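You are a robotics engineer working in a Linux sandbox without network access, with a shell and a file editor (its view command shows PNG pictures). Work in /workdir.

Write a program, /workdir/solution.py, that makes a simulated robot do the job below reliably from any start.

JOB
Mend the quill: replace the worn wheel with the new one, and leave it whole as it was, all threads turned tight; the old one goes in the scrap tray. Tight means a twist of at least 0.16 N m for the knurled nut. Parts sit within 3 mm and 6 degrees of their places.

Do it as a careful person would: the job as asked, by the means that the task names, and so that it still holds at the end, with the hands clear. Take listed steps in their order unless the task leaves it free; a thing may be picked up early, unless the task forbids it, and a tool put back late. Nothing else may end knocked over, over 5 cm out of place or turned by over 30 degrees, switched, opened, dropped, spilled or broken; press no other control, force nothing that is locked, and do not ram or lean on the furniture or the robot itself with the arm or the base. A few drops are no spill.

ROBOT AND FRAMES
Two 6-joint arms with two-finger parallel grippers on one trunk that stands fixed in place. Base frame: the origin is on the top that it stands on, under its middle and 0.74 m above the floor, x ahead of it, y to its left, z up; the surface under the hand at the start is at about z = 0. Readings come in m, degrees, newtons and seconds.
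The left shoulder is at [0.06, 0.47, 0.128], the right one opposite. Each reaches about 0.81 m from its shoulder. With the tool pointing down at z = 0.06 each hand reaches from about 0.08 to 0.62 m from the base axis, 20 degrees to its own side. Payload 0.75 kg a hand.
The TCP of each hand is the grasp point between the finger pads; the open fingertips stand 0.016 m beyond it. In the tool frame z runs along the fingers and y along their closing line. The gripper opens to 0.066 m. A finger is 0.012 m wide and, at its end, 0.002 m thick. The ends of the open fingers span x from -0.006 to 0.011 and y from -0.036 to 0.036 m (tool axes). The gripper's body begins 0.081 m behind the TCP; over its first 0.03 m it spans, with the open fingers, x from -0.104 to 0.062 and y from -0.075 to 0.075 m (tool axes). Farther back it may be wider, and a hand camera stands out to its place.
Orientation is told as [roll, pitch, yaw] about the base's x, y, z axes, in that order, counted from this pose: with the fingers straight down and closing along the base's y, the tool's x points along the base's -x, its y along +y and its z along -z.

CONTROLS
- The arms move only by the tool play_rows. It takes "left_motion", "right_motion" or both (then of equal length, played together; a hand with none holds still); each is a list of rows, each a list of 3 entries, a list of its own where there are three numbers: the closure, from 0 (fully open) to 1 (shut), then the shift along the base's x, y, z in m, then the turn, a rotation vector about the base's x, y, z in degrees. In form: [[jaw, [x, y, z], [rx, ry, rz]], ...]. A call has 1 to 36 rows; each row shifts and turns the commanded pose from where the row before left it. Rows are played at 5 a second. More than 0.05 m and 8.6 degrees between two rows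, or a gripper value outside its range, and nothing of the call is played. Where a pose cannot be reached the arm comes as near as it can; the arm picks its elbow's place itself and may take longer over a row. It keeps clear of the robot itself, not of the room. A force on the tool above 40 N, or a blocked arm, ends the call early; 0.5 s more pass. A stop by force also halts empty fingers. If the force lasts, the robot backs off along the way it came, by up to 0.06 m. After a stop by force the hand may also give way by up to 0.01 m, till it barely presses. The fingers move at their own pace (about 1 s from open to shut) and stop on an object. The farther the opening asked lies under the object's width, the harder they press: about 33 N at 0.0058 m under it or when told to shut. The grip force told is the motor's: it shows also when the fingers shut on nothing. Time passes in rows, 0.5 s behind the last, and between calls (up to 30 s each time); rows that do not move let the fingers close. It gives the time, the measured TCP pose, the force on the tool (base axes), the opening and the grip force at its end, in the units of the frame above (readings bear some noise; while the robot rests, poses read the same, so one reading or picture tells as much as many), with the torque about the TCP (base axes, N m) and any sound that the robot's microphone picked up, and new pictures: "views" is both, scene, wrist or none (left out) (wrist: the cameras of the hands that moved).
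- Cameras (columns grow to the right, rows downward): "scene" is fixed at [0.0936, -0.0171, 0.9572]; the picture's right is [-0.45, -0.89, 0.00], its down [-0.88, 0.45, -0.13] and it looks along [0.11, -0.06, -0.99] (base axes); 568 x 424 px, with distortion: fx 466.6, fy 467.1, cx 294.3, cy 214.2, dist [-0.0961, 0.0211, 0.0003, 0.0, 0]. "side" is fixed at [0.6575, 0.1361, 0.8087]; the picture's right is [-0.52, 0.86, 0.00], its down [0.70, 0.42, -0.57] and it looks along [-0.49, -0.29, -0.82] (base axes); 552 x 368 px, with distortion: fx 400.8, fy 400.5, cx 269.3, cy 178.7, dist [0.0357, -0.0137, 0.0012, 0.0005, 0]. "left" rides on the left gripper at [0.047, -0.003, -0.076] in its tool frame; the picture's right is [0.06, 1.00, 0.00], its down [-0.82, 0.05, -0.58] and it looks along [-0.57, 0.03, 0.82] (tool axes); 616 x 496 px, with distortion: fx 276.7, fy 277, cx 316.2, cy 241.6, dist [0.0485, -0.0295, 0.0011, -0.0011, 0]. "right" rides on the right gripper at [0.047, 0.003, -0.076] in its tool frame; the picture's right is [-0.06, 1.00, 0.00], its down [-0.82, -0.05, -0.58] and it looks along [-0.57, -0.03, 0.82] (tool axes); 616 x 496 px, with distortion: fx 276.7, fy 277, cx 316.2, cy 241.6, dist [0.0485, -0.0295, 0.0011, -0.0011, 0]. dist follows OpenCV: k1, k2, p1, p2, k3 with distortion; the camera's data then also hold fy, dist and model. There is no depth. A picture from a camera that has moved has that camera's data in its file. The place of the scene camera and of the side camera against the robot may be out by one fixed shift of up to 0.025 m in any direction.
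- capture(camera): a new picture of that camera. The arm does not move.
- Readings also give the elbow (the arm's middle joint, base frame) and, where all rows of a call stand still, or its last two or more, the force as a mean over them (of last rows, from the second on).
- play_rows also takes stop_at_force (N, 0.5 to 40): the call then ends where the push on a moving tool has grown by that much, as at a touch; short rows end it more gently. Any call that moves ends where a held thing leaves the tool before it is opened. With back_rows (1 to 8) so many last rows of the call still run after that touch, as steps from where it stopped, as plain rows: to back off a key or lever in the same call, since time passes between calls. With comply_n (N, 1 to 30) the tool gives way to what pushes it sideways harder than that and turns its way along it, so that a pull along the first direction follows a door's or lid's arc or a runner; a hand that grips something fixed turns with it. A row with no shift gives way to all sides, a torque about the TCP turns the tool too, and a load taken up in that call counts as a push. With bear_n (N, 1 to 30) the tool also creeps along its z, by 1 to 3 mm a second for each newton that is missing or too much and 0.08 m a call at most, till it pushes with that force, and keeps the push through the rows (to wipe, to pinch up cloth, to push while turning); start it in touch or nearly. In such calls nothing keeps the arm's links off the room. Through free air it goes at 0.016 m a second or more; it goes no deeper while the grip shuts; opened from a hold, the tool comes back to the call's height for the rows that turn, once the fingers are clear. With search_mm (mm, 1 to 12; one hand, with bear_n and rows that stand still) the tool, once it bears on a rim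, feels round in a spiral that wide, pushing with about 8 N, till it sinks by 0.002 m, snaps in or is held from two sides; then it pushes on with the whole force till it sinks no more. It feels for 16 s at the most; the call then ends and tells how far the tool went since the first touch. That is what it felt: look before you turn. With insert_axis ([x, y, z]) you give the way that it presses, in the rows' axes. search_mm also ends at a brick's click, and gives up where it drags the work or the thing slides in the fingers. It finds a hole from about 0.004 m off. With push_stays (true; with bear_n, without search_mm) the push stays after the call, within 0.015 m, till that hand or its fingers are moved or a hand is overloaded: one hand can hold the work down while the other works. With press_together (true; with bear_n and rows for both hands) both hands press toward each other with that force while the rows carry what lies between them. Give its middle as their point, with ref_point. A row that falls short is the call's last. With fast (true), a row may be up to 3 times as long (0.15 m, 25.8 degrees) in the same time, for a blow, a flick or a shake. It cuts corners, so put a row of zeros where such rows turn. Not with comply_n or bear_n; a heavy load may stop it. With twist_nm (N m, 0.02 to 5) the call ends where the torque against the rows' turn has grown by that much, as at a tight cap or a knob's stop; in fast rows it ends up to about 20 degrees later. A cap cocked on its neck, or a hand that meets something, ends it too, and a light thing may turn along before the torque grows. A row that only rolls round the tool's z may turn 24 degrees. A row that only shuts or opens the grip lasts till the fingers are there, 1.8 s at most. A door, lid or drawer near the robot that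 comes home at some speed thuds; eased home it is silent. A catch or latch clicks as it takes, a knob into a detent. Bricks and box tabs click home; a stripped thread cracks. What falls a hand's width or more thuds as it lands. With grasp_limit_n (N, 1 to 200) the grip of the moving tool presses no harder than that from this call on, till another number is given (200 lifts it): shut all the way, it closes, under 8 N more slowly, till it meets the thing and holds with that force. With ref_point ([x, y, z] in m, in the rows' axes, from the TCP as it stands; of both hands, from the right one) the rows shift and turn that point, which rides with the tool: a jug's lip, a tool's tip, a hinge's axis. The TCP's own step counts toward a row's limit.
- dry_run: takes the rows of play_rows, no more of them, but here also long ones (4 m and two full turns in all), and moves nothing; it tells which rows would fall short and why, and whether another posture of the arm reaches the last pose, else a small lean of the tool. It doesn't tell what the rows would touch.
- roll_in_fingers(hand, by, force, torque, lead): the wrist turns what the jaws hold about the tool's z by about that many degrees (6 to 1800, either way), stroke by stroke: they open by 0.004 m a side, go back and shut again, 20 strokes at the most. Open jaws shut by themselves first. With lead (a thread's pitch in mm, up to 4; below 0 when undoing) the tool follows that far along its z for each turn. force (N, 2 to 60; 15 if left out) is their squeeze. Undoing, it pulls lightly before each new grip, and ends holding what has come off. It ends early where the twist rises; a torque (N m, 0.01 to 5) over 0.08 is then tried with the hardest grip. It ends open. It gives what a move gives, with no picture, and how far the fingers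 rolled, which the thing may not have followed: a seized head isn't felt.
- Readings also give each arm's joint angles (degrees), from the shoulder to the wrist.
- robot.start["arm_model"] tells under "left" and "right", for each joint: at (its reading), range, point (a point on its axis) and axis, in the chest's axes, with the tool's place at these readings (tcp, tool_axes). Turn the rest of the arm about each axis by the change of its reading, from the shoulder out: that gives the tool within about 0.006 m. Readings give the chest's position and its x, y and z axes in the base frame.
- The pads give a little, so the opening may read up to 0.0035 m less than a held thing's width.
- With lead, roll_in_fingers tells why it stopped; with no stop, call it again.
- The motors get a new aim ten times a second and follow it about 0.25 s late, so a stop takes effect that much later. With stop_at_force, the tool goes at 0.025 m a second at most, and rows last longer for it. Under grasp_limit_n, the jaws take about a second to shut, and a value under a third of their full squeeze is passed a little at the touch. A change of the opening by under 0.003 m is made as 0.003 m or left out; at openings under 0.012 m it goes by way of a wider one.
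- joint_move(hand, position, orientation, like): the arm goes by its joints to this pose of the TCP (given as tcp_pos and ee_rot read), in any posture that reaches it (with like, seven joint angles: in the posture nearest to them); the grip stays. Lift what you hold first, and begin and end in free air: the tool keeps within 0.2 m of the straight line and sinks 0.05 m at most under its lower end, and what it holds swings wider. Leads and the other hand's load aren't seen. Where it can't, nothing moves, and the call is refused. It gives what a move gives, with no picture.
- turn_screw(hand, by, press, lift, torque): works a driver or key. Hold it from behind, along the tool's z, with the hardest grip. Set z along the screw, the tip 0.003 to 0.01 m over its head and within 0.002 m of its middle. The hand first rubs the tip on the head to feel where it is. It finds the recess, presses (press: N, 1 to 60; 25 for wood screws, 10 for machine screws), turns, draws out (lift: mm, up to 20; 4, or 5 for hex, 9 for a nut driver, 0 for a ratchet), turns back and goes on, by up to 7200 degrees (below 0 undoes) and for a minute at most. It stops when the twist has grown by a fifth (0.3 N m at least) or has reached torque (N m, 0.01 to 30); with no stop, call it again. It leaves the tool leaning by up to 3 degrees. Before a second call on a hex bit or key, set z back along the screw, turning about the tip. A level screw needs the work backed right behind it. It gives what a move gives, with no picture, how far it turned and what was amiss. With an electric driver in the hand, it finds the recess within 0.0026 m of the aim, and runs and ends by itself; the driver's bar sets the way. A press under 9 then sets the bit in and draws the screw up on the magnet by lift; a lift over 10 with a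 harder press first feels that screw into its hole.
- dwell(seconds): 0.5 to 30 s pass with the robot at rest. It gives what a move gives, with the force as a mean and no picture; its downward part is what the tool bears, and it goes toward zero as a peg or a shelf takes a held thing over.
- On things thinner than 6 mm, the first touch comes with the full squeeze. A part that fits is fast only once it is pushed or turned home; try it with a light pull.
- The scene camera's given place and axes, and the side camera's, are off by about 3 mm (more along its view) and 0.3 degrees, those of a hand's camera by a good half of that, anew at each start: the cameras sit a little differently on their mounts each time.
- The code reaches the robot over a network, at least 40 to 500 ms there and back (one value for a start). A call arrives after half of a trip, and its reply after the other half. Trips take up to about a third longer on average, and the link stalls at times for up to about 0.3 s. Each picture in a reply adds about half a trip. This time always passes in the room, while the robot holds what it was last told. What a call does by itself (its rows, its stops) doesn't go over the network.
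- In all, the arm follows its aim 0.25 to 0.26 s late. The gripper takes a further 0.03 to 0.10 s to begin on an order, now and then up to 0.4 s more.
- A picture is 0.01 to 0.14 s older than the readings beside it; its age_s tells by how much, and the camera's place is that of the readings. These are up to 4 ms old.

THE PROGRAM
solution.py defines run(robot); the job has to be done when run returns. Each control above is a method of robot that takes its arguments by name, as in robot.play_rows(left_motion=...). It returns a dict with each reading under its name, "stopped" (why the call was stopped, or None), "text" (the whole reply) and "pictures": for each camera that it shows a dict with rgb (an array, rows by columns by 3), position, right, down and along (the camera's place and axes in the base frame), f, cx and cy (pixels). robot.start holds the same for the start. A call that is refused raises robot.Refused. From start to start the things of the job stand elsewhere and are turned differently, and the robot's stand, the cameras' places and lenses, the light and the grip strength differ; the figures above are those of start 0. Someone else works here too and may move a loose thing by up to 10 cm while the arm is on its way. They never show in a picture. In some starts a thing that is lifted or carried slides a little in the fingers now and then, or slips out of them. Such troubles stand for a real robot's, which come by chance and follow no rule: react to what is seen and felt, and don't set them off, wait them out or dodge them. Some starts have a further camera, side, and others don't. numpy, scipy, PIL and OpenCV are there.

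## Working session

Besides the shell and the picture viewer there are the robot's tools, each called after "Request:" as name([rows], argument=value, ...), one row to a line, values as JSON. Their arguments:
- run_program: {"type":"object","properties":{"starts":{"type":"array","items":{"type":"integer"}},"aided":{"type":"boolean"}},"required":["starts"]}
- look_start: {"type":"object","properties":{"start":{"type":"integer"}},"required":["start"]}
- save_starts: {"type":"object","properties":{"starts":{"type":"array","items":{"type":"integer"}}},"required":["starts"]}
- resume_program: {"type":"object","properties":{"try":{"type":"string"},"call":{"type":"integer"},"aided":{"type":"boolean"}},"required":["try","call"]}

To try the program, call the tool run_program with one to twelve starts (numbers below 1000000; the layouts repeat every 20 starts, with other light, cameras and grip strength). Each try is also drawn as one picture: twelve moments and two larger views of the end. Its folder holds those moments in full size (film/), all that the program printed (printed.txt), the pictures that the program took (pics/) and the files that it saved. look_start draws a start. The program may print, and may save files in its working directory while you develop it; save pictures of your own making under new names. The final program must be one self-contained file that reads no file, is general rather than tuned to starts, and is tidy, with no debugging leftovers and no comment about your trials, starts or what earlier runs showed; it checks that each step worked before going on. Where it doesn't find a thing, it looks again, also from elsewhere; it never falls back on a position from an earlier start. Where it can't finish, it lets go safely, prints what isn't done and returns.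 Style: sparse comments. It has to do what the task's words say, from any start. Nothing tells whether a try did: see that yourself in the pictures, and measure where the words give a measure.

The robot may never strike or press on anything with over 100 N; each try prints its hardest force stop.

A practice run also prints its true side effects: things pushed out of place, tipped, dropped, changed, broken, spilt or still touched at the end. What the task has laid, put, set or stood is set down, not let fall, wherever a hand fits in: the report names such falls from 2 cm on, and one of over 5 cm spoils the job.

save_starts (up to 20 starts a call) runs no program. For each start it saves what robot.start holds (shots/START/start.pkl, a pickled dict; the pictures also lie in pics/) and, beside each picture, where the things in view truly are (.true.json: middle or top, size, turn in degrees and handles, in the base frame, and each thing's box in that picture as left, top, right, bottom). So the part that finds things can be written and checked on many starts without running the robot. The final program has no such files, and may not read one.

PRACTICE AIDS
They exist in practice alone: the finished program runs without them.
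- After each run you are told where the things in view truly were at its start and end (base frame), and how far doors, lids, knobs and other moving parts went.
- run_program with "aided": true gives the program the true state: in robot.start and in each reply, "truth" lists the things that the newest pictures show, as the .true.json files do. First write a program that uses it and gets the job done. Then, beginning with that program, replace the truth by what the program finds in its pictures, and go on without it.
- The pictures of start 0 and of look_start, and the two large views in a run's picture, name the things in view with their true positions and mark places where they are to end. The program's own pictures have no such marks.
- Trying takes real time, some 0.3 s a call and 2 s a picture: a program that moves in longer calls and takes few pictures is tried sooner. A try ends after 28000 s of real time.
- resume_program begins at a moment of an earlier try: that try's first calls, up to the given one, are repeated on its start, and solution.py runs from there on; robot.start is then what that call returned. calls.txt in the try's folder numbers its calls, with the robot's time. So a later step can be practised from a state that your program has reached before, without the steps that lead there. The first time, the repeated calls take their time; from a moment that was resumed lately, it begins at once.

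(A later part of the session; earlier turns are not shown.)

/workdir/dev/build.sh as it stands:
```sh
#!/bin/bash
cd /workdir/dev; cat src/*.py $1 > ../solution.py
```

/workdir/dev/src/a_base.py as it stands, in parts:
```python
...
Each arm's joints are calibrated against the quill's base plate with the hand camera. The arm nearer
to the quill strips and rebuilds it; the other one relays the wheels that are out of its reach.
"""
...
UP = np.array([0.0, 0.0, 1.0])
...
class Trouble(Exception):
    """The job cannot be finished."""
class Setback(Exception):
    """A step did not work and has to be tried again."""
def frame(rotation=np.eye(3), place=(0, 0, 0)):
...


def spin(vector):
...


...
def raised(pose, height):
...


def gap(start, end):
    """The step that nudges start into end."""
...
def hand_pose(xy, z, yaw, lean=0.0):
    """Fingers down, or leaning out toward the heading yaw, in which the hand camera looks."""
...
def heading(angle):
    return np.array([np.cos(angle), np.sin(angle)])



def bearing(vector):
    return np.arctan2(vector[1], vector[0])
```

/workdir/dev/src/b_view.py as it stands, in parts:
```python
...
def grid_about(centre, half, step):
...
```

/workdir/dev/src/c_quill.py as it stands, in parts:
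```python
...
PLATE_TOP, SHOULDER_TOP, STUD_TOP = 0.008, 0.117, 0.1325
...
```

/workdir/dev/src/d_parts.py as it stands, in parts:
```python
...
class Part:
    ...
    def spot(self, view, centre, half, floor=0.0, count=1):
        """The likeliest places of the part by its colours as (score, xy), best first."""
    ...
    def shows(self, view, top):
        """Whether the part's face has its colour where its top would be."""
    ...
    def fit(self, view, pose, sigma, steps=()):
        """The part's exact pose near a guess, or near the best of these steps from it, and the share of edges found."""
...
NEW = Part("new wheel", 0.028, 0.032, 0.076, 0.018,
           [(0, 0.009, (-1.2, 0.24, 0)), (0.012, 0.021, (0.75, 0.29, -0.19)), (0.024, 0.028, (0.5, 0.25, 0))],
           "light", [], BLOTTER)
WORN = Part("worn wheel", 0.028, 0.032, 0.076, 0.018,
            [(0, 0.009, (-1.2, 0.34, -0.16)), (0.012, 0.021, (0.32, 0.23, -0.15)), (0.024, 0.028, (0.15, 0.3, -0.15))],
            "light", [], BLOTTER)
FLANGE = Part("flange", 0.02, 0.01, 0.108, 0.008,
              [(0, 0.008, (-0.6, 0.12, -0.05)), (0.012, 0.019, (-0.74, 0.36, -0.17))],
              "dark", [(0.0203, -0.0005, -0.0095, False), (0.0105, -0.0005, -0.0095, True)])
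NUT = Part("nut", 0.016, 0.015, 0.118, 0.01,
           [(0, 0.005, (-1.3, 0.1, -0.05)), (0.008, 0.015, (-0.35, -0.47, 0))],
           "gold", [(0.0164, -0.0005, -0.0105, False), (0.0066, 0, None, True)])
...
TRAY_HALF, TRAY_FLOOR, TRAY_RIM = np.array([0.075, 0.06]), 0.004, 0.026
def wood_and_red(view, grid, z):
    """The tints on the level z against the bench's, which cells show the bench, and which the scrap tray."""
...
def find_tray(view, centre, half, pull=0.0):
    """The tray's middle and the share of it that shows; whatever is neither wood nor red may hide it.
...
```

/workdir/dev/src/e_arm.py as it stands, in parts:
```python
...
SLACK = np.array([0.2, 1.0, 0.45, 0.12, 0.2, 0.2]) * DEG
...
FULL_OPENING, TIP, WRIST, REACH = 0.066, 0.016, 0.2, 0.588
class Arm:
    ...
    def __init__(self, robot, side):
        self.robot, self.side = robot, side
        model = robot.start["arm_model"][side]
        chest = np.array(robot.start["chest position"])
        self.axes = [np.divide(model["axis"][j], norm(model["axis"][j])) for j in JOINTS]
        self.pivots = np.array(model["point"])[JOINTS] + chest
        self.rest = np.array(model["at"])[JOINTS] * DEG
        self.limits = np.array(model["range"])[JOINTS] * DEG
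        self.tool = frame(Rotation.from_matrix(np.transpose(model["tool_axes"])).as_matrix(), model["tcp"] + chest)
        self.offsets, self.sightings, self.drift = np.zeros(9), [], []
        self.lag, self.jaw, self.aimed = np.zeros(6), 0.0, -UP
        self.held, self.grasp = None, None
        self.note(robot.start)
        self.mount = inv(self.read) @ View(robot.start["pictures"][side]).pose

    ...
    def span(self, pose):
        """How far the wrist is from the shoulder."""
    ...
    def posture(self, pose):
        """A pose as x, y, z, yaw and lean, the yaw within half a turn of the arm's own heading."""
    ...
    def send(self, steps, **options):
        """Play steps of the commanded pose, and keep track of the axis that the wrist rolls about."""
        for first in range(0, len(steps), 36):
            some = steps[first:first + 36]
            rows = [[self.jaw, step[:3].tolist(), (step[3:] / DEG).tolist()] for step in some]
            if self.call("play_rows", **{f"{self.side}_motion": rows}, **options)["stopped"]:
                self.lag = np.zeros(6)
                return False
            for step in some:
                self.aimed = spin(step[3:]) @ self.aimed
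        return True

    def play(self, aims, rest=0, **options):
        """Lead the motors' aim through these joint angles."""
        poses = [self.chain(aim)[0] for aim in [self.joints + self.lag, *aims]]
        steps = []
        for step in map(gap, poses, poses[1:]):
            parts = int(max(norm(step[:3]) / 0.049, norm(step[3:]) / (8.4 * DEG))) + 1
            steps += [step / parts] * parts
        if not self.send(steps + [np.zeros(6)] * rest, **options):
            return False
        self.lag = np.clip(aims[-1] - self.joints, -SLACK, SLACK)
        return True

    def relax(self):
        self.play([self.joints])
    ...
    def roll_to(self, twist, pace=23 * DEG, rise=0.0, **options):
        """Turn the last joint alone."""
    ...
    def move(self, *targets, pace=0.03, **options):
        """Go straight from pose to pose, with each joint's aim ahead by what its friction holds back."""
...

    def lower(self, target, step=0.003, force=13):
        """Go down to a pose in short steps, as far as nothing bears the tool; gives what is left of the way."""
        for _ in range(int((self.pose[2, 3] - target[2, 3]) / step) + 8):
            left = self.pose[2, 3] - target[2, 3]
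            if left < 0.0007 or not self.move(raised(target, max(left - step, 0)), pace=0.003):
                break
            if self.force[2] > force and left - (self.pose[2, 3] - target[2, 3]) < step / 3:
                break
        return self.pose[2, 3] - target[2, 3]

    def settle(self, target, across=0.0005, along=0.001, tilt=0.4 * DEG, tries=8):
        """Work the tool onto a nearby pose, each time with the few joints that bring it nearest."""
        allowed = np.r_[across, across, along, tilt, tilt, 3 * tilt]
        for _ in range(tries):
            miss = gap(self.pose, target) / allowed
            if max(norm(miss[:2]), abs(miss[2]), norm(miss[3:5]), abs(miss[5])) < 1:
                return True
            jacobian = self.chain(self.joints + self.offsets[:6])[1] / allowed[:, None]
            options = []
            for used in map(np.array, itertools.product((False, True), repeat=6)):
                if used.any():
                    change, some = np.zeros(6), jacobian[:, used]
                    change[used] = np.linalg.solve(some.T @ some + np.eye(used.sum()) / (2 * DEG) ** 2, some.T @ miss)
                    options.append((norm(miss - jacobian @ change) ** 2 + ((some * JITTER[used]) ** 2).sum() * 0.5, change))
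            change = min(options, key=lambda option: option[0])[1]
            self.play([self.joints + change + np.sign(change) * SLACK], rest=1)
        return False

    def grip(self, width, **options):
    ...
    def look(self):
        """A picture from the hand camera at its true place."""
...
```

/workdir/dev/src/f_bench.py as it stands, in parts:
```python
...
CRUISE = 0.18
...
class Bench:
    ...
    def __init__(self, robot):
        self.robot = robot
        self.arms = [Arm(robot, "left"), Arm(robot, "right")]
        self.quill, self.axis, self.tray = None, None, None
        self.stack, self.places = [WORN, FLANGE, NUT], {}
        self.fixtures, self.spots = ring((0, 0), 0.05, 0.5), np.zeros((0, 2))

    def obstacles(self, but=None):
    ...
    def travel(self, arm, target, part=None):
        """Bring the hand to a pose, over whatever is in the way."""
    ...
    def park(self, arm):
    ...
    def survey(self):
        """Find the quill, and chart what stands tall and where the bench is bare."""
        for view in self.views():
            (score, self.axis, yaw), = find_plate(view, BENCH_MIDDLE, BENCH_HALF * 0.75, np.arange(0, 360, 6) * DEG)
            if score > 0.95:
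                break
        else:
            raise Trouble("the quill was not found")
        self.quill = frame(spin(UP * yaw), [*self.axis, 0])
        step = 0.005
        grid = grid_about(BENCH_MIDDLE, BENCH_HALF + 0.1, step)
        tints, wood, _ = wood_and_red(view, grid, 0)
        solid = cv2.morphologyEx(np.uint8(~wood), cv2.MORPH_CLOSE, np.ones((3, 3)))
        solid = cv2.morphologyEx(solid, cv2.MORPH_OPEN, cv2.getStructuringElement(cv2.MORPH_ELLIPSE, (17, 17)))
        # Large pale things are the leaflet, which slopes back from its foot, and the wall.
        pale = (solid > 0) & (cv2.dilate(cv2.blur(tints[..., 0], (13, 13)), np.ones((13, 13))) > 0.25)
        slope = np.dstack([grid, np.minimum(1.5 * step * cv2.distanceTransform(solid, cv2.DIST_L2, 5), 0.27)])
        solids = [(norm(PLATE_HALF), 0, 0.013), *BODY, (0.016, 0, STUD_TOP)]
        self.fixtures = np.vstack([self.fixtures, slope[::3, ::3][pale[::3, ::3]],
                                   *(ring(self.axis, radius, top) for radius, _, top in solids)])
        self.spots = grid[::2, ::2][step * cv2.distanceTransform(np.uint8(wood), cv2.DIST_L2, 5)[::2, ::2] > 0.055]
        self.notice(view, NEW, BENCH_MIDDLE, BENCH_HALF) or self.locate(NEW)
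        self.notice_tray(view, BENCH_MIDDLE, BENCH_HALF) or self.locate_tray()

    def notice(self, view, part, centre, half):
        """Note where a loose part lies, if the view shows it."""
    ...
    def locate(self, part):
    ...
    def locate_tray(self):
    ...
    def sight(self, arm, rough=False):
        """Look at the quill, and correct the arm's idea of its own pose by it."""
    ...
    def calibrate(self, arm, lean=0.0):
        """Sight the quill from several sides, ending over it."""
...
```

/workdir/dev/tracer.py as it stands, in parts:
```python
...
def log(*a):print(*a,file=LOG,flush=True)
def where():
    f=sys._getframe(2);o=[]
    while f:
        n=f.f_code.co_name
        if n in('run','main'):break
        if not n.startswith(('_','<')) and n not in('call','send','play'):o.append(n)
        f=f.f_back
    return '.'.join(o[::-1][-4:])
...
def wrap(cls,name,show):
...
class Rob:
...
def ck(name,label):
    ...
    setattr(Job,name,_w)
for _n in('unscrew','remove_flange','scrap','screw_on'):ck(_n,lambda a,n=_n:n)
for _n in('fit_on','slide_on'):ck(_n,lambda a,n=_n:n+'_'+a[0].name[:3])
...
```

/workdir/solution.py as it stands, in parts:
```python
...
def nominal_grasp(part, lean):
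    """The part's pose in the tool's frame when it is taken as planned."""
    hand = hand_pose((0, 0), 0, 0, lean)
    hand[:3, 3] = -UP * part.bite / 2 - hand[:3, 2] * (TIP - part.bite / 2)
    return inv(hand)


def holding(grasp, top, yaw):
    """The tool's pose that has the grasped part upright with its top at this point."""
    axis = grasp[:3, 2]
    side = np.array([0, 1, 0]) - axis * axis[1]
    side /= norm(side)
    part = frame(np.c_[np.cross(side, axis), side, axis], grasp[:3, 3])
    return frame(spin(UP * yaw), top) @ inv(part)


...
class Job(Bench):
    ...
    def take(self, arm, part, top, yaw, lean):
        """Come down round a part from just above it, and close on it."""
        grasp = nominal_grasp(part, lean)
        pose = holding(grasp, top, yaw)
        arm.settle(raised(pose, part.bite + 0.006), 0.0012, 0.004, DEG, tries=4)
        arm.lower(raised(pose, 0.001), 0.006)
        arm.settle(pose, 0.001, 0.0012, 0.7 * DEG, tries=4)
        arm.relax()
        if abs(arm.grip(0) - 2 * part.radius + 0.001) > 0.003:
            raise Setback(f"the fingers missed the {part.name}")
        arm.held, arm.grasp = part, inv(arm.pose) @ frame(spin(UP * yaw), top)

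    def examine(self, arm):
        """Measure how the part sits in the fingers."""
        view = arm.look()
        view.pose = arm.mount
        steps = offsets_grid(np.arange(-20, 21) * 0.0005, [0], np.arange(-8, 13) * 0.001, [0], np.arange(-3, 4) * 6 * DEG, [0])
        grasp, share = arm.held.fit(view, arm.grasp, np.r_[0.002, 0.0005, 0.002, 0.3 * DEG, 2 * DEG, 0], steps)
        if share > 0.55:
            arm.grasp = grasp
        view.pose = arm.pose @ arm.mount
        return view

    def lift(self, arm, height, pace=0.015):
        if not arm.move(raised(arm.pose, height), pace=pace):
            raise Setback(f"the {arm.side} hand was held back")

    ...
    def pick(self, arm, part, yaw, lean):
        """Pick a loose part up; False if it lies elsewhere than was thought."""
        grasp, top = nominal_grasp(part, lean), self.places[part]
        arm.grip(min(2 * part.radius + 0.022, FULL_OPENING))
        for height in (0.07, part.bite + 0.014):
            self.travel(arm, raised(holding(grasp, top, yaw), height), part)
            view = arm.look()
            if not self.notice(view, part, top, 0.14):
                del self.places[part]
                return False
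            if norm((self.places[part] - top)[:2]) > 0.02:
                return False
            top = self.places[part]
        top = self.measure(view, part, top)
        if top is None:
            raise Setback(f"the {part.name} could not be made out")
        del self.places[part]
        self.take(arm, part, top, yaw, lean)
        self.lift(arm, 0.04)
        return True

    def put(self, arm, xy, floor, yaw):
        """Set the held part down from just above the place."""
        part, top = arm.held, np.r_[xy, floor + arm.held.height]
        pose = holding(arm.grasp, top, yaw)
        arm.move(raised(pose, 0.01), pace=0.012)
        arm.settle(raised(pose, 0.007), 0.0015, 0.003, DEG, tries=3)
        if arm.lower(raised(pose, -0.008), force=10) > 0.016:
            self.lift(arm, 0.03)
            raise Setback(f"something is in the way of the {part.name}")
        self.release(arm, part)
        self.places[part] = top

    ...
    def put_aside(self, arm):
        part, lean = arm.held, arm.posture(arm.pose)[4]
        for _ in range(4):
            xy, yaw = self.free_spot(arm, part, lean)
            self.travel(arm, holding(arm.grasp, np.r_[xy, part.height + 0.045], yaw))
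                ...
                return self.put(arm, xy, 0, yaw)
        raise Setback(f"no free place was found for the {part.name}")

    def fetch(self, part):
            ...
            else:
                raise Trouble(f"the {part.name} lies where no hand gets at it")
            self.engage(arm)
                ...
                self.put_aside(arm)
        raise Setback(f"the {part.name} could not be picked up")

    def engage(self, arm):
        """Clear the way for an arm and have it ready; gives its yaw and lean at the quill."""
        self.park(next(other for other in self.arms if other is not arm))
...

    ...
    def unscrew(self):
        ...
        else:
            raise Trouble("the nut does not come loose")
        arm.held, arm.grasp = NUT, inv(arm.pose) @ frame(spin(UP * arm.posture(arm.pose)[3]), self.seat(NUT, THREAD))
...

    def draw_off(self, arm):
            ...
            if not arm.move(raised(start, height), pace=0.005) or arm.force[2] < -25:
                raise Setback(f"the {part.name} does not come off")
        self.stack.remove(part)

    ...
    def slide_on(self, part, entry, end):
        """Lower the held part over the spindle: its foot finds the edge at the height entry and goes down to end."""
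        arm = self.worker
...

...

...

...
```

```bash
cd /workdir/dev; cat > fric.py <<'E'
import pickle,numpy as np
np.set_printoptions(suppress=True,linewidth=200,precision=3)
DEG=np.pi/180
for s in (4,5):
  D=pickle.load(open(f'../runs/012_start{s}/fric.pkl','rb'))
  for side in('left','right'):
    d=[x for x in D if x['side']==side and x['i']>0]
    t0=np.array([x['J0'].T@x['w0'] for x in d]);t1=np.array([x['J1'].T@x['w1'] for x in d])
    dc=np.array([x['aim']-x['q0']-x['lag0'] for x in d])/DEG;dq=np.array([x['q1']-x['q0'] for x in d])/DEG
    ch=np.array([x['ch'] for x in d])/DEG
    print(s,side)
    for j in range(6):
        e=dc[:,j]-dq[:,j];y=t1[:,j]-t0[:,j];k=(e@y)/(e@e)
        up=dq[:,j]>.15;dn=dq[:,j]<-.15
        print(' j',j,'k %.3f Nm/deg  res %.3f deg | tau up %.3f+-%.3f dn %.3f+-%.3f  (deg %.2f %.2f) | move err sd %.2f'%(k,np.std(y/k-e),t1[up,j].mean(),t1[up,j].std(),t1[dn,j].mean(),t1[dn,j].std(),t1[up,j].mean()/k,t1[dn,j].mean()/k,np.std(dq[:,j]-ch[:,j])))
E
python3 fric.py
```

```text
4 left
 j 0 k -1.015 Nm/deg  res 0.387 deg | tau up -0.165+-0.201 dn 0.283+-0.152  (deg 0.16 -0.28) | move err sd 0.16
 j 1 k -0.544 Nm/deg  res 3.066 deg | tau up -0.023+-1.075 dn 0.725+-1.103  (deg 0.04 -1.33) | move err sd 0.24
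 j 2 k -6.435 Nm/deg  res 0.261 deg | tau up -2.790+-1.267 dn 2.593+-1.396  (deg 0.43 -0.40) | move err sd 0.21
 j 3 k -0.196 Nm/deg  res 1.278 deg | tau up -0.038+-0.187 dn 0.034+-0.155  (deg 0.19 -0.18) | move err sd 0.16
 j 4 k 0.000 Nm/deg  res 39343.690 deg | tau up -0.480+-1.615 dn 0.158+-1.966  (deg -7834.58 2574.81) | move err sd 0.18
 j 5 k -0.069 Nm/deg  res 0.624 deg | tau up -0.016+-0.023 dn 0.016+-0.028  (deg 0.23 -0.24) | move err sd 0.20
4 right
 j 0 k -0.879 Nm/deg  res 0.381 deg | tau up -0.254+-0.214 dn 0.198+-0.180  (deg 0.29 -0.23) | move err sd 0.13
 j 1 k -0.345 Nm/deg  res 4.700 deg | tau up 0.409+-0.911 dn 0.711+-1.034  (deg -1.19 -2.06) | move err sd 0.20
 j 2 k -6.819 Nm/deg  res 0.269 deg | tau up -3.036+-1.357 dn 2.924+-1.477  (deg 0.45 -0.43) | move err sd 0.16
 j 3 k -0.179 Nm/deg  res 1.116 deg | tau up -0.019+-0.138 dn 0.015+-0.139  (deg 0.11 -0.08) | move err sd 0.14
 j 4 k -1.818 Nm/deg  res 1.395 deg | tau up -1.047+-1.510 dn 0.331+-1.828  (deg 0.58 -0.18) | move err sd 0.18
 j 5 k -0.089 Nm/deg  res 0.427 deg | tau up -0.023+-0.026 dn 0.033+-0.028  (deg 0.26 -0.37) | move err sd 0.19
5 left
 j 0 k -1.034 Nm/deg  res 0.352 deg | tau up -0.227+-0.199 dn 0.272+-0.203  (deg 0.22 -0.26) | move err sd 0.15
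 j 1 k -0.565 Nm/deg  res 3.437 deg | tau up -0.074+-1.041 dn 0.697+-1.198  (deg 0.13 -1.24) | move err sd 0.23
 j 2 k -5.744 Nm/deg  res 0.375 deg | tau up -3.093+-1.220 dn 3.056+-1.132  (deg 0.54 -0.53) | move err sd 0.22
 j 3 k -0.349 Nm/deg  res 0.765 deg | tau up -0.042+-0.158 dn 0.085+-0.211  (deg 0.12 -0.24) | move err sd 0.14
 j 4 k -0.066 Nm/deg  res 36.595 deg | tau up -0.360+-1.519 dn 0.164+-1.777  (deg 5.45 -2.48) | move err sd 0.21
 j 5 k -0.086 Nm/deg  res 0.673 deg | tau up -0.005+-0.064 dn 0.036+-0.054  (deg 0.06 -0.42) | move err sd 0.25
5 right
 j 0 k -1.247 Nm/deg  res 0.272 deg | tau up -0.201+-0.214 dn 0.314+-0.207  (deg 0.16 -0.25) | move err sd 0.14
 j 1 k -0.241 Nm/deg  res 6.465 deg | tau up 0.338+-0.953 dn 0.986+-1.090  (deg -1.40 -4.10) | move err sd 0.19
 j 2 k -6.367 Nm/deg  res 0.312 deg | tau up -2.716+-1.113 dn 2.707+-1.166  (deg 0.43 -0.43) | move err sd 0.21
 j 3 k -0.336 Nm/deg  res 0.670 deg | tau up -0.027+-0.148 dn 0.092+-0.193  (deg 0.08 -0.27) | move err sd 0.17
 j 4 k -1.511 Nm/deg  res 1.730 deg | tau up -0.715+-1.508 dn 0.129+-1.821  (deg 0.47 -0.09) | move err sd 0.20
 j 5 k -0.108 Nm/deg  res 0.394 deg | tau up -0.030+-0.027 dn 0.022+-0.024  (deg 0.28 -0.20) | move err sd 0.25
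```

```bash
cd /workdir/dev; cat > fric2.py <<'E'
import pickle,numpy as np
np.set_printoptions(suppress=True,linewidth=200,precision=2)
DEG=np.pi/180;SL=np.array([0.2, 1.0, 0.45, 0.12, 0.2, 0.2])
d=[x for s in(4,5) for x in pickle.load(open(f'../runs/012_start{s}/fric.pkl','rb')) if x['i']>0]
dq=np.array([x['q1']-x['q0'] for x in d])/DEG;ch=np.array([x['ch'] for x in d])/DEG;l0=np.array([x['lag0'] for x in d])/DEG
cr=np.array([x['q2']-x['q1'] for x in d if x['i']%4==0])/DEG
print('creep',cr.std(0))
for j in range(6):
    s=np.sign(ch[:,j]);err=(dq-ch)[:,j]*s;rev=(1-l0[:,j]*s/SL[j])/2;a=abs(ch[:,j])
    print('j',j,'idle sd %.2f'%dq[s==0,j].std(),'idle move along lag %.2f'%(dq[s==0,j]*np.sign(l0[s==0,j])).mean())
    for lo,hi in((0,.12),(.12,.3),(.3,.6),(.6,3)):
        o='   size %.2f-%.2f'%(lo,hi)
        for r0,r1 in((-1,.15),(.15,.7),(.7,2)):
            m=(s!=0)&(a>lo)&(a<=hi)&(rev>r0)&(rev<=r1)
            o+=' | n%3d %5.2f+-%.2f'%(m.sum(),err[m].mean(),err[m].std()) if m.sum() else ' |                '
        print(o)
E
python3 fric2.py
```

```text
creep [0.05 0.07 0.09 0.05 0.05 0.04]
j 0 idle sd 0.08 idle move along lag 0.02
   size 0.00-0.12 | n 24  0.08+-0.11 | n 33  0.05+-0.11 | n 20  0.10+-0.14
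   size 0.12-0.30 | n 25  0.02+-0.14 | n 31  0.01+-0.15 | n 32  0.05+-0.13
   size 0.30-0.60 | n 15  0.06+-0.18 | n 31  0.03+-0.18 | n 29  0.03+-0.18
   size 0.60-3.00 | n  2  0.09+-0.05 | n 20  0.04+-0.12 | n 10  0.03+-0.17
j 1 idle sd 0.04 idle move along lag 0.01
   size 0.00-0.12 | n 25  0.10+-0.14 | n 19  0.20+-0.38 | n 15  0.08+-0.16
   size 0.12-0.30 | n 35  0.01+-0.14 | n 21  0.10+-0.20 | n 25 -0.05+-0.16
   size 0.30-0.60 | n 31  0.05+-0.22 | n 16 -0.14+-0.30 | n 27 -0.12+-0.19
   size 0.60-3.00 | n 23  0.05+-0.20 | n  8  0.02+-0.23 | n 22 -0.04+-0.31
j 2 idle sd 0.08 idle move along lag 0.02
   size 0.00-0.12 | n 15  0.08+-0.14 | n 23  0.06+-0.14 | n 29  0.08+-0.16
   size 0.12-0.30 | n 28  0.07+-0.13 | n 19  0.04+-0.17 | n 44 -0.01+-0.19
   size 0.30-0.60 | n 26 -0.02+-0.21 | n 19  0.05+-0.28 | n 32 -0.04+-0.24
   size 0.60-3.00 | n 14 -0.20+-0.27 | n 16  0.17+-0.23 | n 20  0.03+-0.19
j 3 idle sd 0.10 idle move along lag 0.03
   size 0.00-0.12 | n 24  0.06+-0.12 | n 27  0.02+-0.12 | n 30  0.05+-0.16
   size 0.12-0.30 | n 32  0.01+-0.17 | n 17  0.08+-0.12 | n 34 -0.01+-0.17
   size 0.30-0.60 | n 32 -0.03+-0.17 | n 23  0.02+-0.16 | n 21 -0.05+-0.16
   size 0.60-3.00 | n  8  0.01+-0.13 | n  9  0.01+-0.19 | n  9 -0.17+-0.19
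j 4 idle sd 0.12 idle move along lag -0.03
   size 0.00-0.12 | n 22  0.06+-0.16 | n 23  0.10+-0.15 | n 27  0.04+-0.15
   size 0.12-0.30 | n 25  0.09+-0.21 | n 26  0.01+-0.17 | n 34  0.03+-0.17
   size 0.30-0.60 | n 26  0.07+-0.17 | n 34 -0.01+-0.23 | n 27  0.04+-0.24
   size 0.60-3.00 | n  6 -0.05+-0.21 | n 11 -0.06+-0.22 | n 15 -0.06+-0.31
j 5 idle sd 0.15 idle move along lag 0.02
   size 0.00-0.12 | n 16  0.10+-0.17 | n 25  0.05+-0.21 | n 18  0.10+-0.22
   size 0.12-0.30 | n 24  0.05+-0.16 | n 16  0.09+-0.34 | n 28  0.07+-0.23
   size 0.30-0.60 | n 29  0.00+-0.28 | n 26 -0.01+-0.23 | n 25  0.00+-0.22
   size 0.60-3.00 | n 23 -0.02+-0.23 | n 20 -0.04+-0.22 | n 23 -0.01+-0.22
```

```bash
cd /workdir/dev
python3 - <<'E'
import re
p='src/e_arm.py';s=open(p).read()
s=s.replace("""        self.lag, self.jaw, self.aimed = np.zeros(6), 0.0, -UP
        self.held, self.grasp = None, None
""","""        self.lag, self.unspent, self.jaw, self.aimed = np.zeros(6), np.zeros(6), 0.0, -UP
        self.held, self.grasp, self.lean = None, None, 0.0
""")
s=s.replace("""                self.lag = np.zeros(6)
                return False""","""                self.lag, self.aimed = np.zeros(6), self.read[:3, 2]
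                return False""")
s=s.replace("""        self.lag = np.clip(aims[-1] - self.joints, -SLACK, SLACK)
        return True
""","""        self.lag = np.clip(aims[-1] - self.joints, -SLACK, SLACK)
        self.unspent = aims[-1] - self.joints - self.lag
        return True
""")
a=s.index("    def lower(");b=s.index("    def settle(")
s=s[:a]+'''    def lower(self, target, step=0.003, stay=False):
        """Go down to a pose in short steps, or until something bears the tool; gives what is left of the way.

        The push that has built up by then is taken back, unless it is to stay.
        """
        left, strain, refused = self.pose[2, 3] - target[2, 3], np.zeros(6), 0.0
        for _ in range(int(left / step) + 8):
            if left < 0.0007 or refused > max(0.006, 1.5 * step):
                break
            wanted = min(step, left)
            if not self.move(raised(target, left - wanted), pace=0.003):
                return self.pose[2, 3] - target[2, 3]
            sunk = left - (self.pose[2, 3] - target[2, 3])
            left -= sunk
            refused, strain = (refused + wanted - sunk, strain + self.unspent) if sunk < wanted / 3 else (0.0, self.unspent)
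        if refused:
            self.lag = self.lag + strain
            if not stay:
                self.relax()
        return left

'''+s[b:]
open(p,'w').write(s)
p='src/d_parts.py';s=open(p).read()
s=s.replace('0.02, 0.01, 0.108, 0.008,','0.02, 0.01, 0.108, 0.0072,')
open(p,'w').write(s)
p='src/a_base.py';s=open(p).read()
s=s.replace("""to the quill strips and rebuilds it; the other one relays the wheels that are out of its reach.""","""to the quill strips and rebuilds it; the arm nearer to the scrap tray takes the worn wheel there.""")
s=s.replace("np.sin(angle)])\n\n\n\ndef bearing","np.sin(angle)])\n\n\ndef bearing").replace("vector[0])\n","vector[0])\n\n")
open(p,'w').write(s)
E
cat > src/g_job.py <<'E'


# ---------------------------------------------------------------- handling the parts

def nominal_grasp(part, lean):
    """The part's pose in the tool's frame when it is taken as planned."""
    hand = hand_pose((0, 0), 0, 0, lean)
    hand[:3, 3] = -UP * part.bite / 2 - hand[:3, 2] * (TIP - part.bite / 2)
    return inv(hand)


def holding(grasp, top, yaw):
    """The tool's pose that has the grasped part upright with its top at this point."""
    axis = grasp[:3, 2]
    side = np.array([0, 1, 0]) - axis * axis[1]
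    side /= norm(side)
    part = frame(np.c_[np.cross(side, axis), side, axis], grasp[:3, 3])
    return frame(spin(UP * yaw), top) @ inv(part)


def offsets_grid(*ranges):
    return np.stack(np.meshgrid(*ranges), -1).reshape(-1, len(ranges))


class Handling(Bench):
    """Picking parts up and setting them down."""

    def engage(self, arm):
        """Clear the way for an arm and have it ready; gives its yaw and lean at the quill."""
        self.park(next(other for other in self.arms if other is not arm))
        facing = arm.facing(self.axis)
        lean = 0.0
        while arm is not self.worker and arm.span(hand_pose(self.axis, CRUISE, facing, lean)) > REACH - 0.01 and lean < 0.6:
            lean += 5 * DEG
        self.calibrate(arm, lean)
        return facing, lean

    @staticmethod
    def close_on(arm, part):
        arm.relax()
        if abs(arm.grip(0) - 2 * part.radius + 0.001) > 0.003:
            raise Setback(f"the fingers missed the {part.name}")

    @staticmethod
    def come_round(arm, part, pose):
        """Bring the open fingers down round a part from just above it."""
        arm.settle(raised(pose, part.bite + 0.008), 0.0012, 0.004, DEG, tries=4)
        if arm.lower(raised(pose, 0.002), 0.005) > 0.003:
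            raise Setback(f"the fingers met something above the {part.name}")

    def take(self, arm, part, top, yaw, lean):
        pose = holding(nominal_grasp(part, lean), top, yaw)
        self.come_round(arm, part, pose)
        arm.settle(pose, 0.001, 0.0015, 0.7 * DEG, tries=4)
        self.close_on(arm, part)
        arm.held, arm.grasp, arm.lean = part, inv(arm.pose) @ frame(spin(UP * yaw), top), lean

    @staticmethod
    def examine(arm):
        """Measure how the part sits in the fingers."""
        view = arm.look()
        view.pose = arm.mount
        steps = offsets_grid(np.arange(-20, 21) * 0.0005, [0], np.arange(-8, 13) * 0.001, [0], np.arange(-3, 4) * 6 * DEG, [0])
        grasp, share = arm.held.fit(view, arm.grasp, np.r_[0.002, 0.0005, 0.002, 0.3 * DEG, 2 * DEG, 0], steps)
        if share > 0.55:
            arm.grasp = grasp
        view.pose = arm.pose @ arm.mount
        return view

    @staticmethod
    def lift(arm, height):
        if not arm.move(raised(arm.pose, height), pace=0.015):
            raise Setback(f"the {arm.side} hand was held back")

    def release(self, arm, part):
        arm.held = None
        arm.grip(min(2 * part.radius + 0.012, FULL_OPENING))
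        self.lift(arm, part.bite + 0.02)

    @staticmethod
    def measure(view, part, top, reach=0.003):
        """The exact top of a part that is seen about there."""
        ray = (top - view.pose[:3, 3]) / (top - view.pose[:3, 3])[2]
        steps = offsets_grid(*[np.linspace(-reach, reach, 9)] * 2, np.arange(-3, 7) * 0.002)
        steps = np.c_[steps[:, :2], np.zeros((len(steps), 4))] + np.outer(steps[:, 2], np.r_[ray, 0, 0, 0])
        pose, share = part.fit(view, frame(place=top), np.r_[0.002, 0.002, 0.002, 0, 0, 0], steps)
        if share < 0.55:
            raise Setback(f"the {part.name} could not be made out")
        return pose[:3, 3]

    def pick(self, arm, part, yaw, lean):
        """Pick a loose part up; False if it lies elsewhere than was thought."""
        grasp, top = nominal_grasp(part, lean), self.places[part]
        arm.grip(min(2 * part.radius + 0.022, FULL_OPENING))
        for height in (0.07, part.bite + 0.016):
            self.travel(arm, raised(holding(grasp, top, yaw), height), part)
            view = arm.look()
            if not self.notice(view, part, top, 0.14):
                del self.places[part]
                return False
            if norm((self.places[part] - top)[:2]) > 0.02:
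                return False
            top = self.places[part]
        self.take(arm, part, self.measure(view, part, top), yaw, lean)
        del self.places[part]
        self.lift(arm, 0.04)
        return True

    def put(self, arm, xy, floor, yaw):
        """Set the held part down from just above the place."""
        part, top = arm.held, np.r_[xy, floor + arm.held.height]
        pose = holding(arm.grasp, top, yaw)
        if arm.lower(raised(pose, 0.008), 0.009) > 0.012 or arm.lower(raised(pose, -0.012)) > 0.021:
            self.lift(arm, 0.03)
            raise Setback(f"something is in the way of the {part.name}")
        self.release(arm, part)
        self.places[part] = top

    def free_spot(self, arm, taker):
        """A bare place near the quill with room for the hand, in easy reach of the arm that is to take the part."""
        spots, others = self.spots, self.obstacles()
        gaps = norm(spots[:, None] - others[:, :2], axis=2).min(1)
        out = norm(spots - taker.pivots[1, :2], axis=1)
        cost = norm(spots - self.axis, axis=1) + 3 * np.maximum(0.08 - gaps, 0) + 2 * np.maximum(np.abs(out - 0.37) - 0.08, 0)
        for k in np.argsort(cost):
            if gaps[k] > 0.05 and arm.span(hand_pose(spots[k], CRUISE, arm.facing(spots[k]), arm.lean)) < REACH:
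                stance = self.stance(arm, spots[k], arm.held.height, None, arm.lean)
                if stance:
                    return spots[k], stance[0]
        raise Trouble(f"there is no room to put the {arm.held.name} down")

    def put_aside(self, arm, taker):
        part = arm.held
        for _ in range(4):
            xy, yaw = self.free_spot(arm, taker)
            self.travel(arm, holding(arm.grasp, np.r_[xy, part.height + 0.045], yaw))
            view = self.examine(arm)
            for other in list(self.places):
                self.notice(view, other, xy, 0.08)
            if norm(self.obstacles()[:, :2] - xy, axis=1).min() > 0.04:
                return self.put(arm, xy, 0, yaw)
        raise Setback(f"no free place was found for the {part.name}")

    def fetch(self, part, taker, upright=True):
        """Get a loose part into this arm's hand; what lies too far for it is first brought nearer."""
        for _ in range(8):
            if part not in self.places:
                self.locate(part)
            xy = self.places[part][:2]
            for arm in sorted(self.arms, key=lambda arm: arm is not taker):
                stance = self.stance(arm, xy, part.height, part)
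                if stance:
                    break
            else:
                raise Trouble(f"the {part.name} lies where no hand gets at it")
            self.engage(arm)
            if self.pick(arm, part, *stance):
                if arm is taker and not (upright and arm.lean):
                    return
                self.put_aside(arm, taker)
        raise Setback(f"the {part.name} could not be picked up")


# ---------------------------------------------------------------- the job

WHOLE = [NEW, FLANGE, NUT]
SWEEP, PITCH, THREAD = 160 * DEG, 0.00175, 0.0108
NUT_CLEAR, TIGHT_READING, SEATED = 0.044, 0.28, 0.0028
SHIFTS = [np.zeros(2)] * 2 + [size * heading(k * 2.4) for k, size in enumerate(np.linspace(0.001, 0.0025, 8))]


class Job(Handling):
    def __init__(self, robot):
        super().__init__(robot)
        self.scrapped, self.tight, self.jammed = False, False, False

    def seat(self, part, lift=0.0):
        return np.r_[self.axis, part.seat + part.height + lift]

    def inspect(self, arm, part):
        """Look whether a part is the topmost on the spindle; gives how far above its seat it stands, or None."""
        yaw, lean = self.engage(arm)
        pose = holding(nominal_grasp(part, lean), self.seat(part), yaw)
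        self.travel(arm, raised(pose, CRUISE - pose[2, 3]))
        if arm.opening < min(2 * part.radius + 0.01, FULL_OPENING - 0.002):
            arm.grip(min(2 * part.radius + 0.014, FULL_OPENING))
        view = self.sight(arm)[0]
        steps = offsets_grid([0], [0], np.arange(-0.002, STUD_TOP + 0.003 - part.seat, 0.0005), [0], [0], [0])
        pose, share = part.fit(view, frame(place=self.seat(part)), np.r_[0.0003, 0.0003, 0.002, 0, 0, 0], steps)
        self.stack = [other for other in self.stack if other is not part]
        if share < 0.4 or not part.shows(view, pose[:3, 3]):
            return None
        self.stack.append(part)
        self.places.pop(part, None)
        return pose[2, 3] - self.seat(part)[2]

    def round_nut(self):
        """Bring the worker's fingers round the nut; gives its height above its seat, or None if it is gone."""
        arm = self.worker
        lift = self.inspect(arm, NUT)
        if lift is not None:
            lift = np.clip(lift, 0, THREAD)
            self.come_round(arm, NUT, holding(nominal_grasp(NUT, 0), self.seat(NUT, lift), arm.facing(self.axis)))
        return lift

    def grip_nut(self, lift, twist):
        arm = self.worker
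        arm.relax()
        arm.grip(NUT_CLEAR)
        if not arm.roll_to(twist):
            raise Setback("the fingers met something beside the nut")
        arm.settle(holding(nominal_grasp(NUT, 0), self.seat(NUT, lift), arm.posture(arm.pose)[3]), 0.001, 0.0015, 0.7 * DEG, 6)
        self.close_on(arm, NUT)

    def wrench(self, step, count):
        """Turn the gripped nut in small steps, giving the twist that the wrist feels, while the fingers stay round it."""
        arm = self.worker
        start, felt = arm.pose, []
        for _ in range(count):
            arm.roll_to(arm.twist + step)
            felt.append(-arm.torque[2] * np.sign(step))
            yield felt
            if norm(gap(start, arm.pose)[:2]) > 0.003:
                return

    def loosen(self, lift):
        for _ in range(6):
            self.grip_nut(lift, -SWEEP)
            if any(len(felt) > 5 and max(felt[-3:]) < 0.16 for felt in self.wrench(8 * DEG, 14)):
                return
        raise Trouble("the nut does not come loose")

    def unscrew(self):
        arm = self.worker
        lift = self.round_nut()
        if lift is None:
            return
        self.loosen(lift)
        for _ in range(14):
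            rise = (SWEEP - arm.twist) / (2 * np.pi) * PITCH
            arm.roll_to(SWEEP, rise=rise)
            lift += rise
            if lift > THREAD + 0.0005:
                grasp = inv(arm.pose) @ frame(spin(UP * arm.posture(arm.pose)[3]), self.seat(NUT, THREAD))
                arm.held, arm.grasp, arm.lean = NUT, grasp, 0.0
                if self.draw_off(arm, 0.008):
                    arm.roll_to(0)
                    return
            self.grip_nut(min(lift, THREAD), -SWEEP)
        raise Setback("the nut does not come off")

    def draw_off(self, arm, pull):
        """Slide the held part up off the spindle; False, and no longer held, if it stays when the aim is pull above it."""
        part, start = arm.held, arm.pose
        way = STUD_TOP + 0.014 - (start @ arm.grasp)[2, 3] + part.height
        risen, refused, strain = 0.0, 0.0, np.zeros(6)
        while risen < way - 0.004:
            wanted = 0.005 if risen < 0.003 or refused else 0.01
            moved = arm.move(raised(start, risen + wanted), pace=0.005)
            rise = arm.pose[2, 3] - start[2, 3] - risen
            risen += rise
            refused, strain = (refused + wanted - rise, strain + arm.unspent) if rise < wanted / 3 else (0.0, np.zeros(6))
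            if not moved or refused > pull:
                arm.held, arm.lag = None, arm.lag + strain * moved
                arm.relax()
                return False
        self.stack.remove(part)
        return True

    def strip(self, arm, part):
        """Take the flange or a wheel off the spindle."""
        yaw, lean = self.engage(arm)
        lift = self.inspect(arm, part)
        if lift is None:
            return
        top = self.seat(part, lift * (lift > SEATED))
        arm.move(raised(holding(nominal_grasp(part, lean), top, yaw), part.bite + 0.016), pace=0.012)
        if lean or lift > SEATED:
            top = self.measure(arm.look(), part, top)
        self.take(arm, part, top, yaw, lean)
        if not self.draw_off(arm, 0.024):
            raise Setback(f"the {part.name} does not come off")

    def tray_arm(self):
        return min(self.arms, key=lambda arm: norm(self.tray - arm.pivots[1, :2]))

    def remove(self, part):
        if part is NUT:
            self.unscrew()
        else:
            self.strip(self.tray_arm() if part is WORN else self.worker, part)
        self.jammed = False
        if part is not WORN and self.worker.held:
            self.put_aside(self.worker, self.worker)

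    def scrap(self, part):
        arm = next((arm for arm in self.arms if arm.held), self.tray_arm())
        if not arm.held:
            self.fetch(part, arm, upright=False)
        for _ in range(4):
            stance = self.stance(arm, self.tray, part.height, part, arm.lean)
            if not stance:
                break
            short = self.tray - (0.02 + 0.07 * arm.lean) * heading(stance[0])
            self.travel(arm, holding(arm.grasp, np.r_[short, 0.1], stance[0]), part)
            xy, share = find_tray(self.examine(arm), self.tray, 0.12, pull=1.0)
            if share > 0.15 and norm(xy - self.tray) < 0.015:
                self.travel(arm, holding(arm.grasp, np.r_[xy, 0.08], stance[0]), part)
                self.put(arm, xy, TRAY_FLOOR, stance[0])
                self.lift(arm, 0.05)
                self.scrapped = self.in_tray(arm.look(), part)
                if self.scrapped:
                    return
                break
            self.locate_tray()
        raise Setback(f"the {part.name} did not get into the tray")

    def in_tray(self, view, part):
        (score, xy), = part.spot(view, self.tray, 0.05, TRAY_FLOOR)
        grid = grid_about(xy, 0.06, 0.002)
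        _, wood, red = wood_and_red(view, grid, TRAY_FLOOR)
        return score > 0.4 and red.sum() > max(2 * wood.sum(), 0.1 * red.size)

    def slide_on(self, part, entry, end):
        """Lower the held part over the spindle: its foot finds the edge at the height entry and goes down to end."""
        arm = self.worker
        yaw, through = arm.facing(self.axis), max(entry - 0.006, end - 0.004)

        def pose(foot, shift=(0, 0)):
            return holding(arm.grasp, np.r_[self.axis + shift, foot + part.height], yaw)

        self.travel(arm, pose(STUD_TOP + 0.02))
        for shift in SHIFTS:
            self.examine(arm)
            arm.settle(pose(STUD_TOP + 0.011, shift), 0.001, 0.004)
            if arm.lower(pose(entry + 0.006, shift), 0.005) < 0.003:
                arm.settle(pose(entry + 0.004, shift), 0.0004, 0.002, 0.4 * DEG)
                foot = through + arm.lower(pose(through, shift), 0.002)
                if end < through and foot < entry - 0.003:
                    foot = end - 0.006 + arm.lower(pose(end - 0.006, shift), 0.004)
                if foot < end + 0.0022:
                    return
            arm.move(raised(arm.pose, pose(STUD_TOP + 0.012)[2, 3] - arm.pose[2, 3]), pace=0.006)
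        raise Setback(f"the {part.name} does not go on")

    def fit_on(self, part):
        self.fetch(part, self.worker)
        self.slide_on(part, *((STUD_TOP, NUT.seat + THREAD) if part is NUT else (SHOULDER_TOP, part.seat)))
        self.release(self.worker, part)
        self.stack.append(part)
        if part is not NUT:
            self.check(part)

    def check(self, part):
        lift = self.inspect(self.worker, part)
        self.jammed = lift is not None and part is not NUT and lift > SEATED

    def screw_down(self, part):
        arm = self.worker
        lift, met = self.round_nut(), False
        if lift is None:
            return
        for _ in range(14):
            self.grip_nut(lift, SWEEP)
            if met and any(len(felt) > 2 and np.mean(felt[-3:]) > TIGHT_READING for felt in self.wrench(-4 * DEG, 14)):
                break
            if lift > THREAD - 0.0025:
                arm.lower(raised(arm.pose, -0.006), stay=True)
            before = arm.twist
            met = not arm.roll_to(-SWEEP, 9 * DEG, rise=-(before + SWEEP) / (2 * np.pi) * PITCH, twist_nm=0.15)
            lift = max(lift - (SWEEP - arm.twist) / (2 * np.pi) * PITCH, 0)
        else:
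            raise Setback("the nut does not get tight")
        arm.relax()
        self.release(arm, part)
        arm.roll_to(0)
        lift = self.inspect(arm, part)
        self.tight, self.jammed = lift is not None and lift < SEATED, lift is not None and lift >= SEATED

    def next_step(self):
        """What is to be done next, and to which part."""
        if self.jammed or self.stack != WHOLE[:len(self.stack)]:
            return self.remove, self.stack[-1]
        if not self.scrapped:
            return self.scrap, WORN
        if self.stack != WHOLE:
            return self.fit_on, WHOLE[len(self.stack)]
        return self.screw_down, NUT

    def clear_hands(self):
        for arm in self.arms:
            if arm.held:
                self.put_aside(arm, self.tray_arm() if arm.held is WORN else self.worker)
            elif arm.pose[2, 3] < CRUISE - 0.015:
                arm.grip(FULL_OPENING)
                self.lift(arm, min(0.06, CRUISE - arm.pose[2, 3]))

    def recover(self, part):
        """After a setback: free the hands, and see whether the part is on the spindle."""
        self.places.pop(part, None)
        self.clear_hands()
        if part not in self.places:
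            self.check(part)

    def work(self):
        if self.worker is None:
            self.survey()
        doubtful = None
        for _ in range(30):
            step, part = (self.recover, doubtful) if doubtful else self.next_step()
            try:
                step(part)
                doubtful = None
            except (Setback, self.robot.Refused) as setback:
                print(f"Trying again: {setback}")
                doubtful = part
            if self.tight:
                return
        raise Trouble("too many setbacks")

    def left_undone(self):
        tasks = [(WORN not in self.stack, "taking the worn wheel off"), (self.scrapped, "putting it in the scrap tray")]
        tasks += [(self.stack[:k + 1] == WHOLE[:k + 1], f"fitting the {part.name}") for k, part in enumerate(WHOLE)]
        return [task for done, task in tasks + [(self.tight, "tightening the nut")] if not done]

    def withdraw(self):
        """Set down what is still held, if need be where the hand is, and take the hands away."""
        for _ in range(2):
            try:
                self.clear_hands()
                for arm in self.arms:
                    self.park(arm)
                return
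            except (Trouble, Setback, self.robot.Refused):
                for arm in self.arms:
                    if arm.held:
                        part, arm.held = arm.held, None
                        arm.lower(raised(arm.pose, -arm.pose[2, 3]), 0.006)
                        arm.grip(min(2 * part.radius + 0.012, FULL_OPENING))


def run(robot):
    job = Job(robot)
    try:
        job.work()
    except (Trouble, Setback, robot.Refused) as trouble:
        print(f"Stopped: {trouble}")
    job.withdraw()
    undone = job.left_undone()
    print("Not done: " + ", ".join(undone) if undone else "The quill is mended and the worn wheel is in the scrap tray.")
E
python3 - <<'E'
p='src/f_bench.py';s=open(p).read()
s=s.replace("self.quill, self.axis, self.tray = None, None, None","self.quill, self.axis, self.tray, self.worker = None, None, None, None")
s=s.replace("""        self.quill = frame(spin(UP * yaw), [*self.axis, 0])
""","""        self.quill = frame(spin(UP * yaw), [*self.axis, 0])
        self.worker = min(self.arms, key=lambda arm: norm(self.axis - arm.pivots[1, :2]))
""")
open(p,'w').write(s)
p='tracer.py';s=open(p).read()
a=s.index("for _n in('unscrew'")
s=s[:a]+'''for _n in('remove','fit_on','scrap','screw_down','slide_on','recover'):ck(_n,lambda a,n=_n:'%s_%s_%d'%(n,a[0].name[:3],NCALL[0]))
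wrap(Job,'inspect',lambda s,a,r,pre:'%s %s'%(a[1].name,r))
wrap(Job,'in_tray',lambda s,a,r,pre:'%s %s'%(r,WORN.spot(a[0],s.tray,.05,TRAY_FLOOR)))
wrap(Arm,'lower',lambda s,a,r,pre:'left %.1f'%(r*1e3))
_print=print
def print(*a,**k):
    _print(*a,**k)
    if 'file' not in k:log('!!!',*a)
_init=Job.__init__
def _i(self,robot):_init(self,robot);JOB[0]=self
Job.__init__=_i
_run=run
def main(robot):_run(robot)
def finish(J):
    try:J.work()
    except Trouble as e:print('Stopped',e)
    J.withdraw();print(J.left_undone())
def run(robot):
    try:main(Rob(robot))
    finally:pickle.dump(SHOTS,open('shots.pkl','wb'))
'''
s=s.replace("if n in('run','main'):break","if n in('run','main','work'):break")
open(p,'w').write(s)
E
./build.sh tracer.py; cd ..; python3 -c "import solution"; rm -f trace.txt
```

```text
(no output)
```

Request:
run_program(starts=[0,2,19], aided=true)

```text
start 0: the program ran to its end; ended at 794 s after 566 calls; force stops 1, the hardest at 48 N; side effects: none; picture: runs/013_start0/film.png
truly, at the start (base frame, m): new wheel middle [0.254, 0.09, 0.016], turned -34.0 degrees; wheel flange middle [0.265, -0.05, 0.113], turned -90.0 degrees; knurled nut middle [0.265, -0.05, 0.126], turned -90.0 degrees; worn wheel middle [0.265, -0.05, 0.092], turned -90.0 degrees; scrap tray top [0.228, -0.232, 0.004], turned -60.0 degrees; scrap tray middle [0.228, -0.232, 0.013], turned -60.0 degrees; leaflet middle [0.558, -0.137, 0.133], turned -103.0 degrees
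truly, at the end (base frame, m): new wheel middle [0.265, -0.05, 0.092], turned -109.0 degrees; wheel flange middle [0.265, -0.05, 0.113], turned -147.0 degrees; knurled nut middle [0.265, -0.05, 0.126], turned 143.0 degrees; worn wheel middle [0.226, -0.24, 0.02], turned -92.0 degrees; scrap tray top [0.225, -0.236, 0.004], turned -60.0 degrees; dust mask middle [0.62, 0.44, 0.032], turned -65.0 degrees; tape measure middle [0.64, -0.52, 0.033], turned -120.0 degrees; scrap tray middle [0.225, -0.236, 0.013], turned -60.0 degrees; leaflet middle [0.558, -0.137, 0.133], turned -103.0 degrees
Trying again: the new wheel slipped out of the fingers
The quill is mended and the worn wheel is in the scrap tray.

start 2: the program ran to its end; ended at 576 s after 420 calls; force stops 0; side effects: none; picture: runs/013_start2/film.png
truly, at the start (base frame, m): new wheel middle [0.298, 0.144, 0.016], turned -136.0 degrees; wheel flange middle [0.315, 0.05, 0.113], turned -90.0 degrees; knurled nut middle [0.315, 0.05, 0.126], turned -90.0 degrees; worn wheel middle [0.315, 0.05, 0.092], turned -90.0 degrees; scrap tray top [0.291, -0.139, 0.004], turned -87.0 degrees; scrap tray middle [0.291, -0.139, 0.013], turned -87.0 degrees; leaflet middle [0.547, -0.008, 0.133], turned -80.0 degrees
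truly, at the end (base frame, m): new wheel middle [0.315, 0.05, 0.092], turned -121.0 degrees; wheel flange middle [0.315, 0.05, 0.113], turned -95.0 degrees; knurled nut middle [0.315, 0.05, 0.126], turned 119.0 degrees; worn wheel middle [0.294, -0.139, 0.02], turned -99.0 degrees; scrap tray top [0.292, -0.138, 0.004], turned -87.0 degrees; tape measure middle [0.69, -0.42, 0.033], turned -120.0 degrees; scrap tray middle [0.292, -0.138, 0.013], turned -87.0 degrees
The quill is mended and the worn wheel is in the scrap tray.

start 19: the program ran to its end; ended at 618 s after 459 calls; force stops 0; side effects: none; picture: runs/013_start19/film.png
truly, at the start (base frame, m): new wheel middle [0.432, 0.016, 0.016], turned -14.0 degrees; wheel flange middle [0.315, 0.0, 0.113], turned -90.0 degrees; knurled nut middle [0.315, 0.0, 0.126], turned -90.0 degrees; worn wheel middle [0.315, 0.0, 0.092], turned -90.0 degrees; scrap tray top [0.273, -0.288, 0.004], turned -124.0 degrees; scrap tray middle [0.273, -0.288, 0.013], turned -124.0 degrees; dust mask middle [0.67, 0.49, 0.032], turned -65.0 degrees; leaflet middle [0.6, -0.123, 0.133], turned -90.0 degrees
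truly, at the end (base frame, m): new wheel middle [0.315, 0.0, 0.092], turned -16.0 degrees; wheel flange middle [0.315, 0.0, 0.113], turned -98.0 degrees; knurled nut middle [0.315, 0.0, 0.126], turned 134.0 degrees; worn wheel middle [0.271, -0.288, 0.02], turned -112.0 degrees; scrap tray top [0.275, -0.286, 0.004], turned -125.0 degrees; scrap tray middle [0.275, -0.286, 0.013], turned -125.0 degrees; dust mask middle [0.67, 0.49, 0.032], turned -65.0 degrees; tape measure middle [0.69, -0.47, 0.033], turned -120.0 degrees
Trying again: something is in the way of the new wheel
The quill is mended and the worn wheel is in the scrap tray.
```

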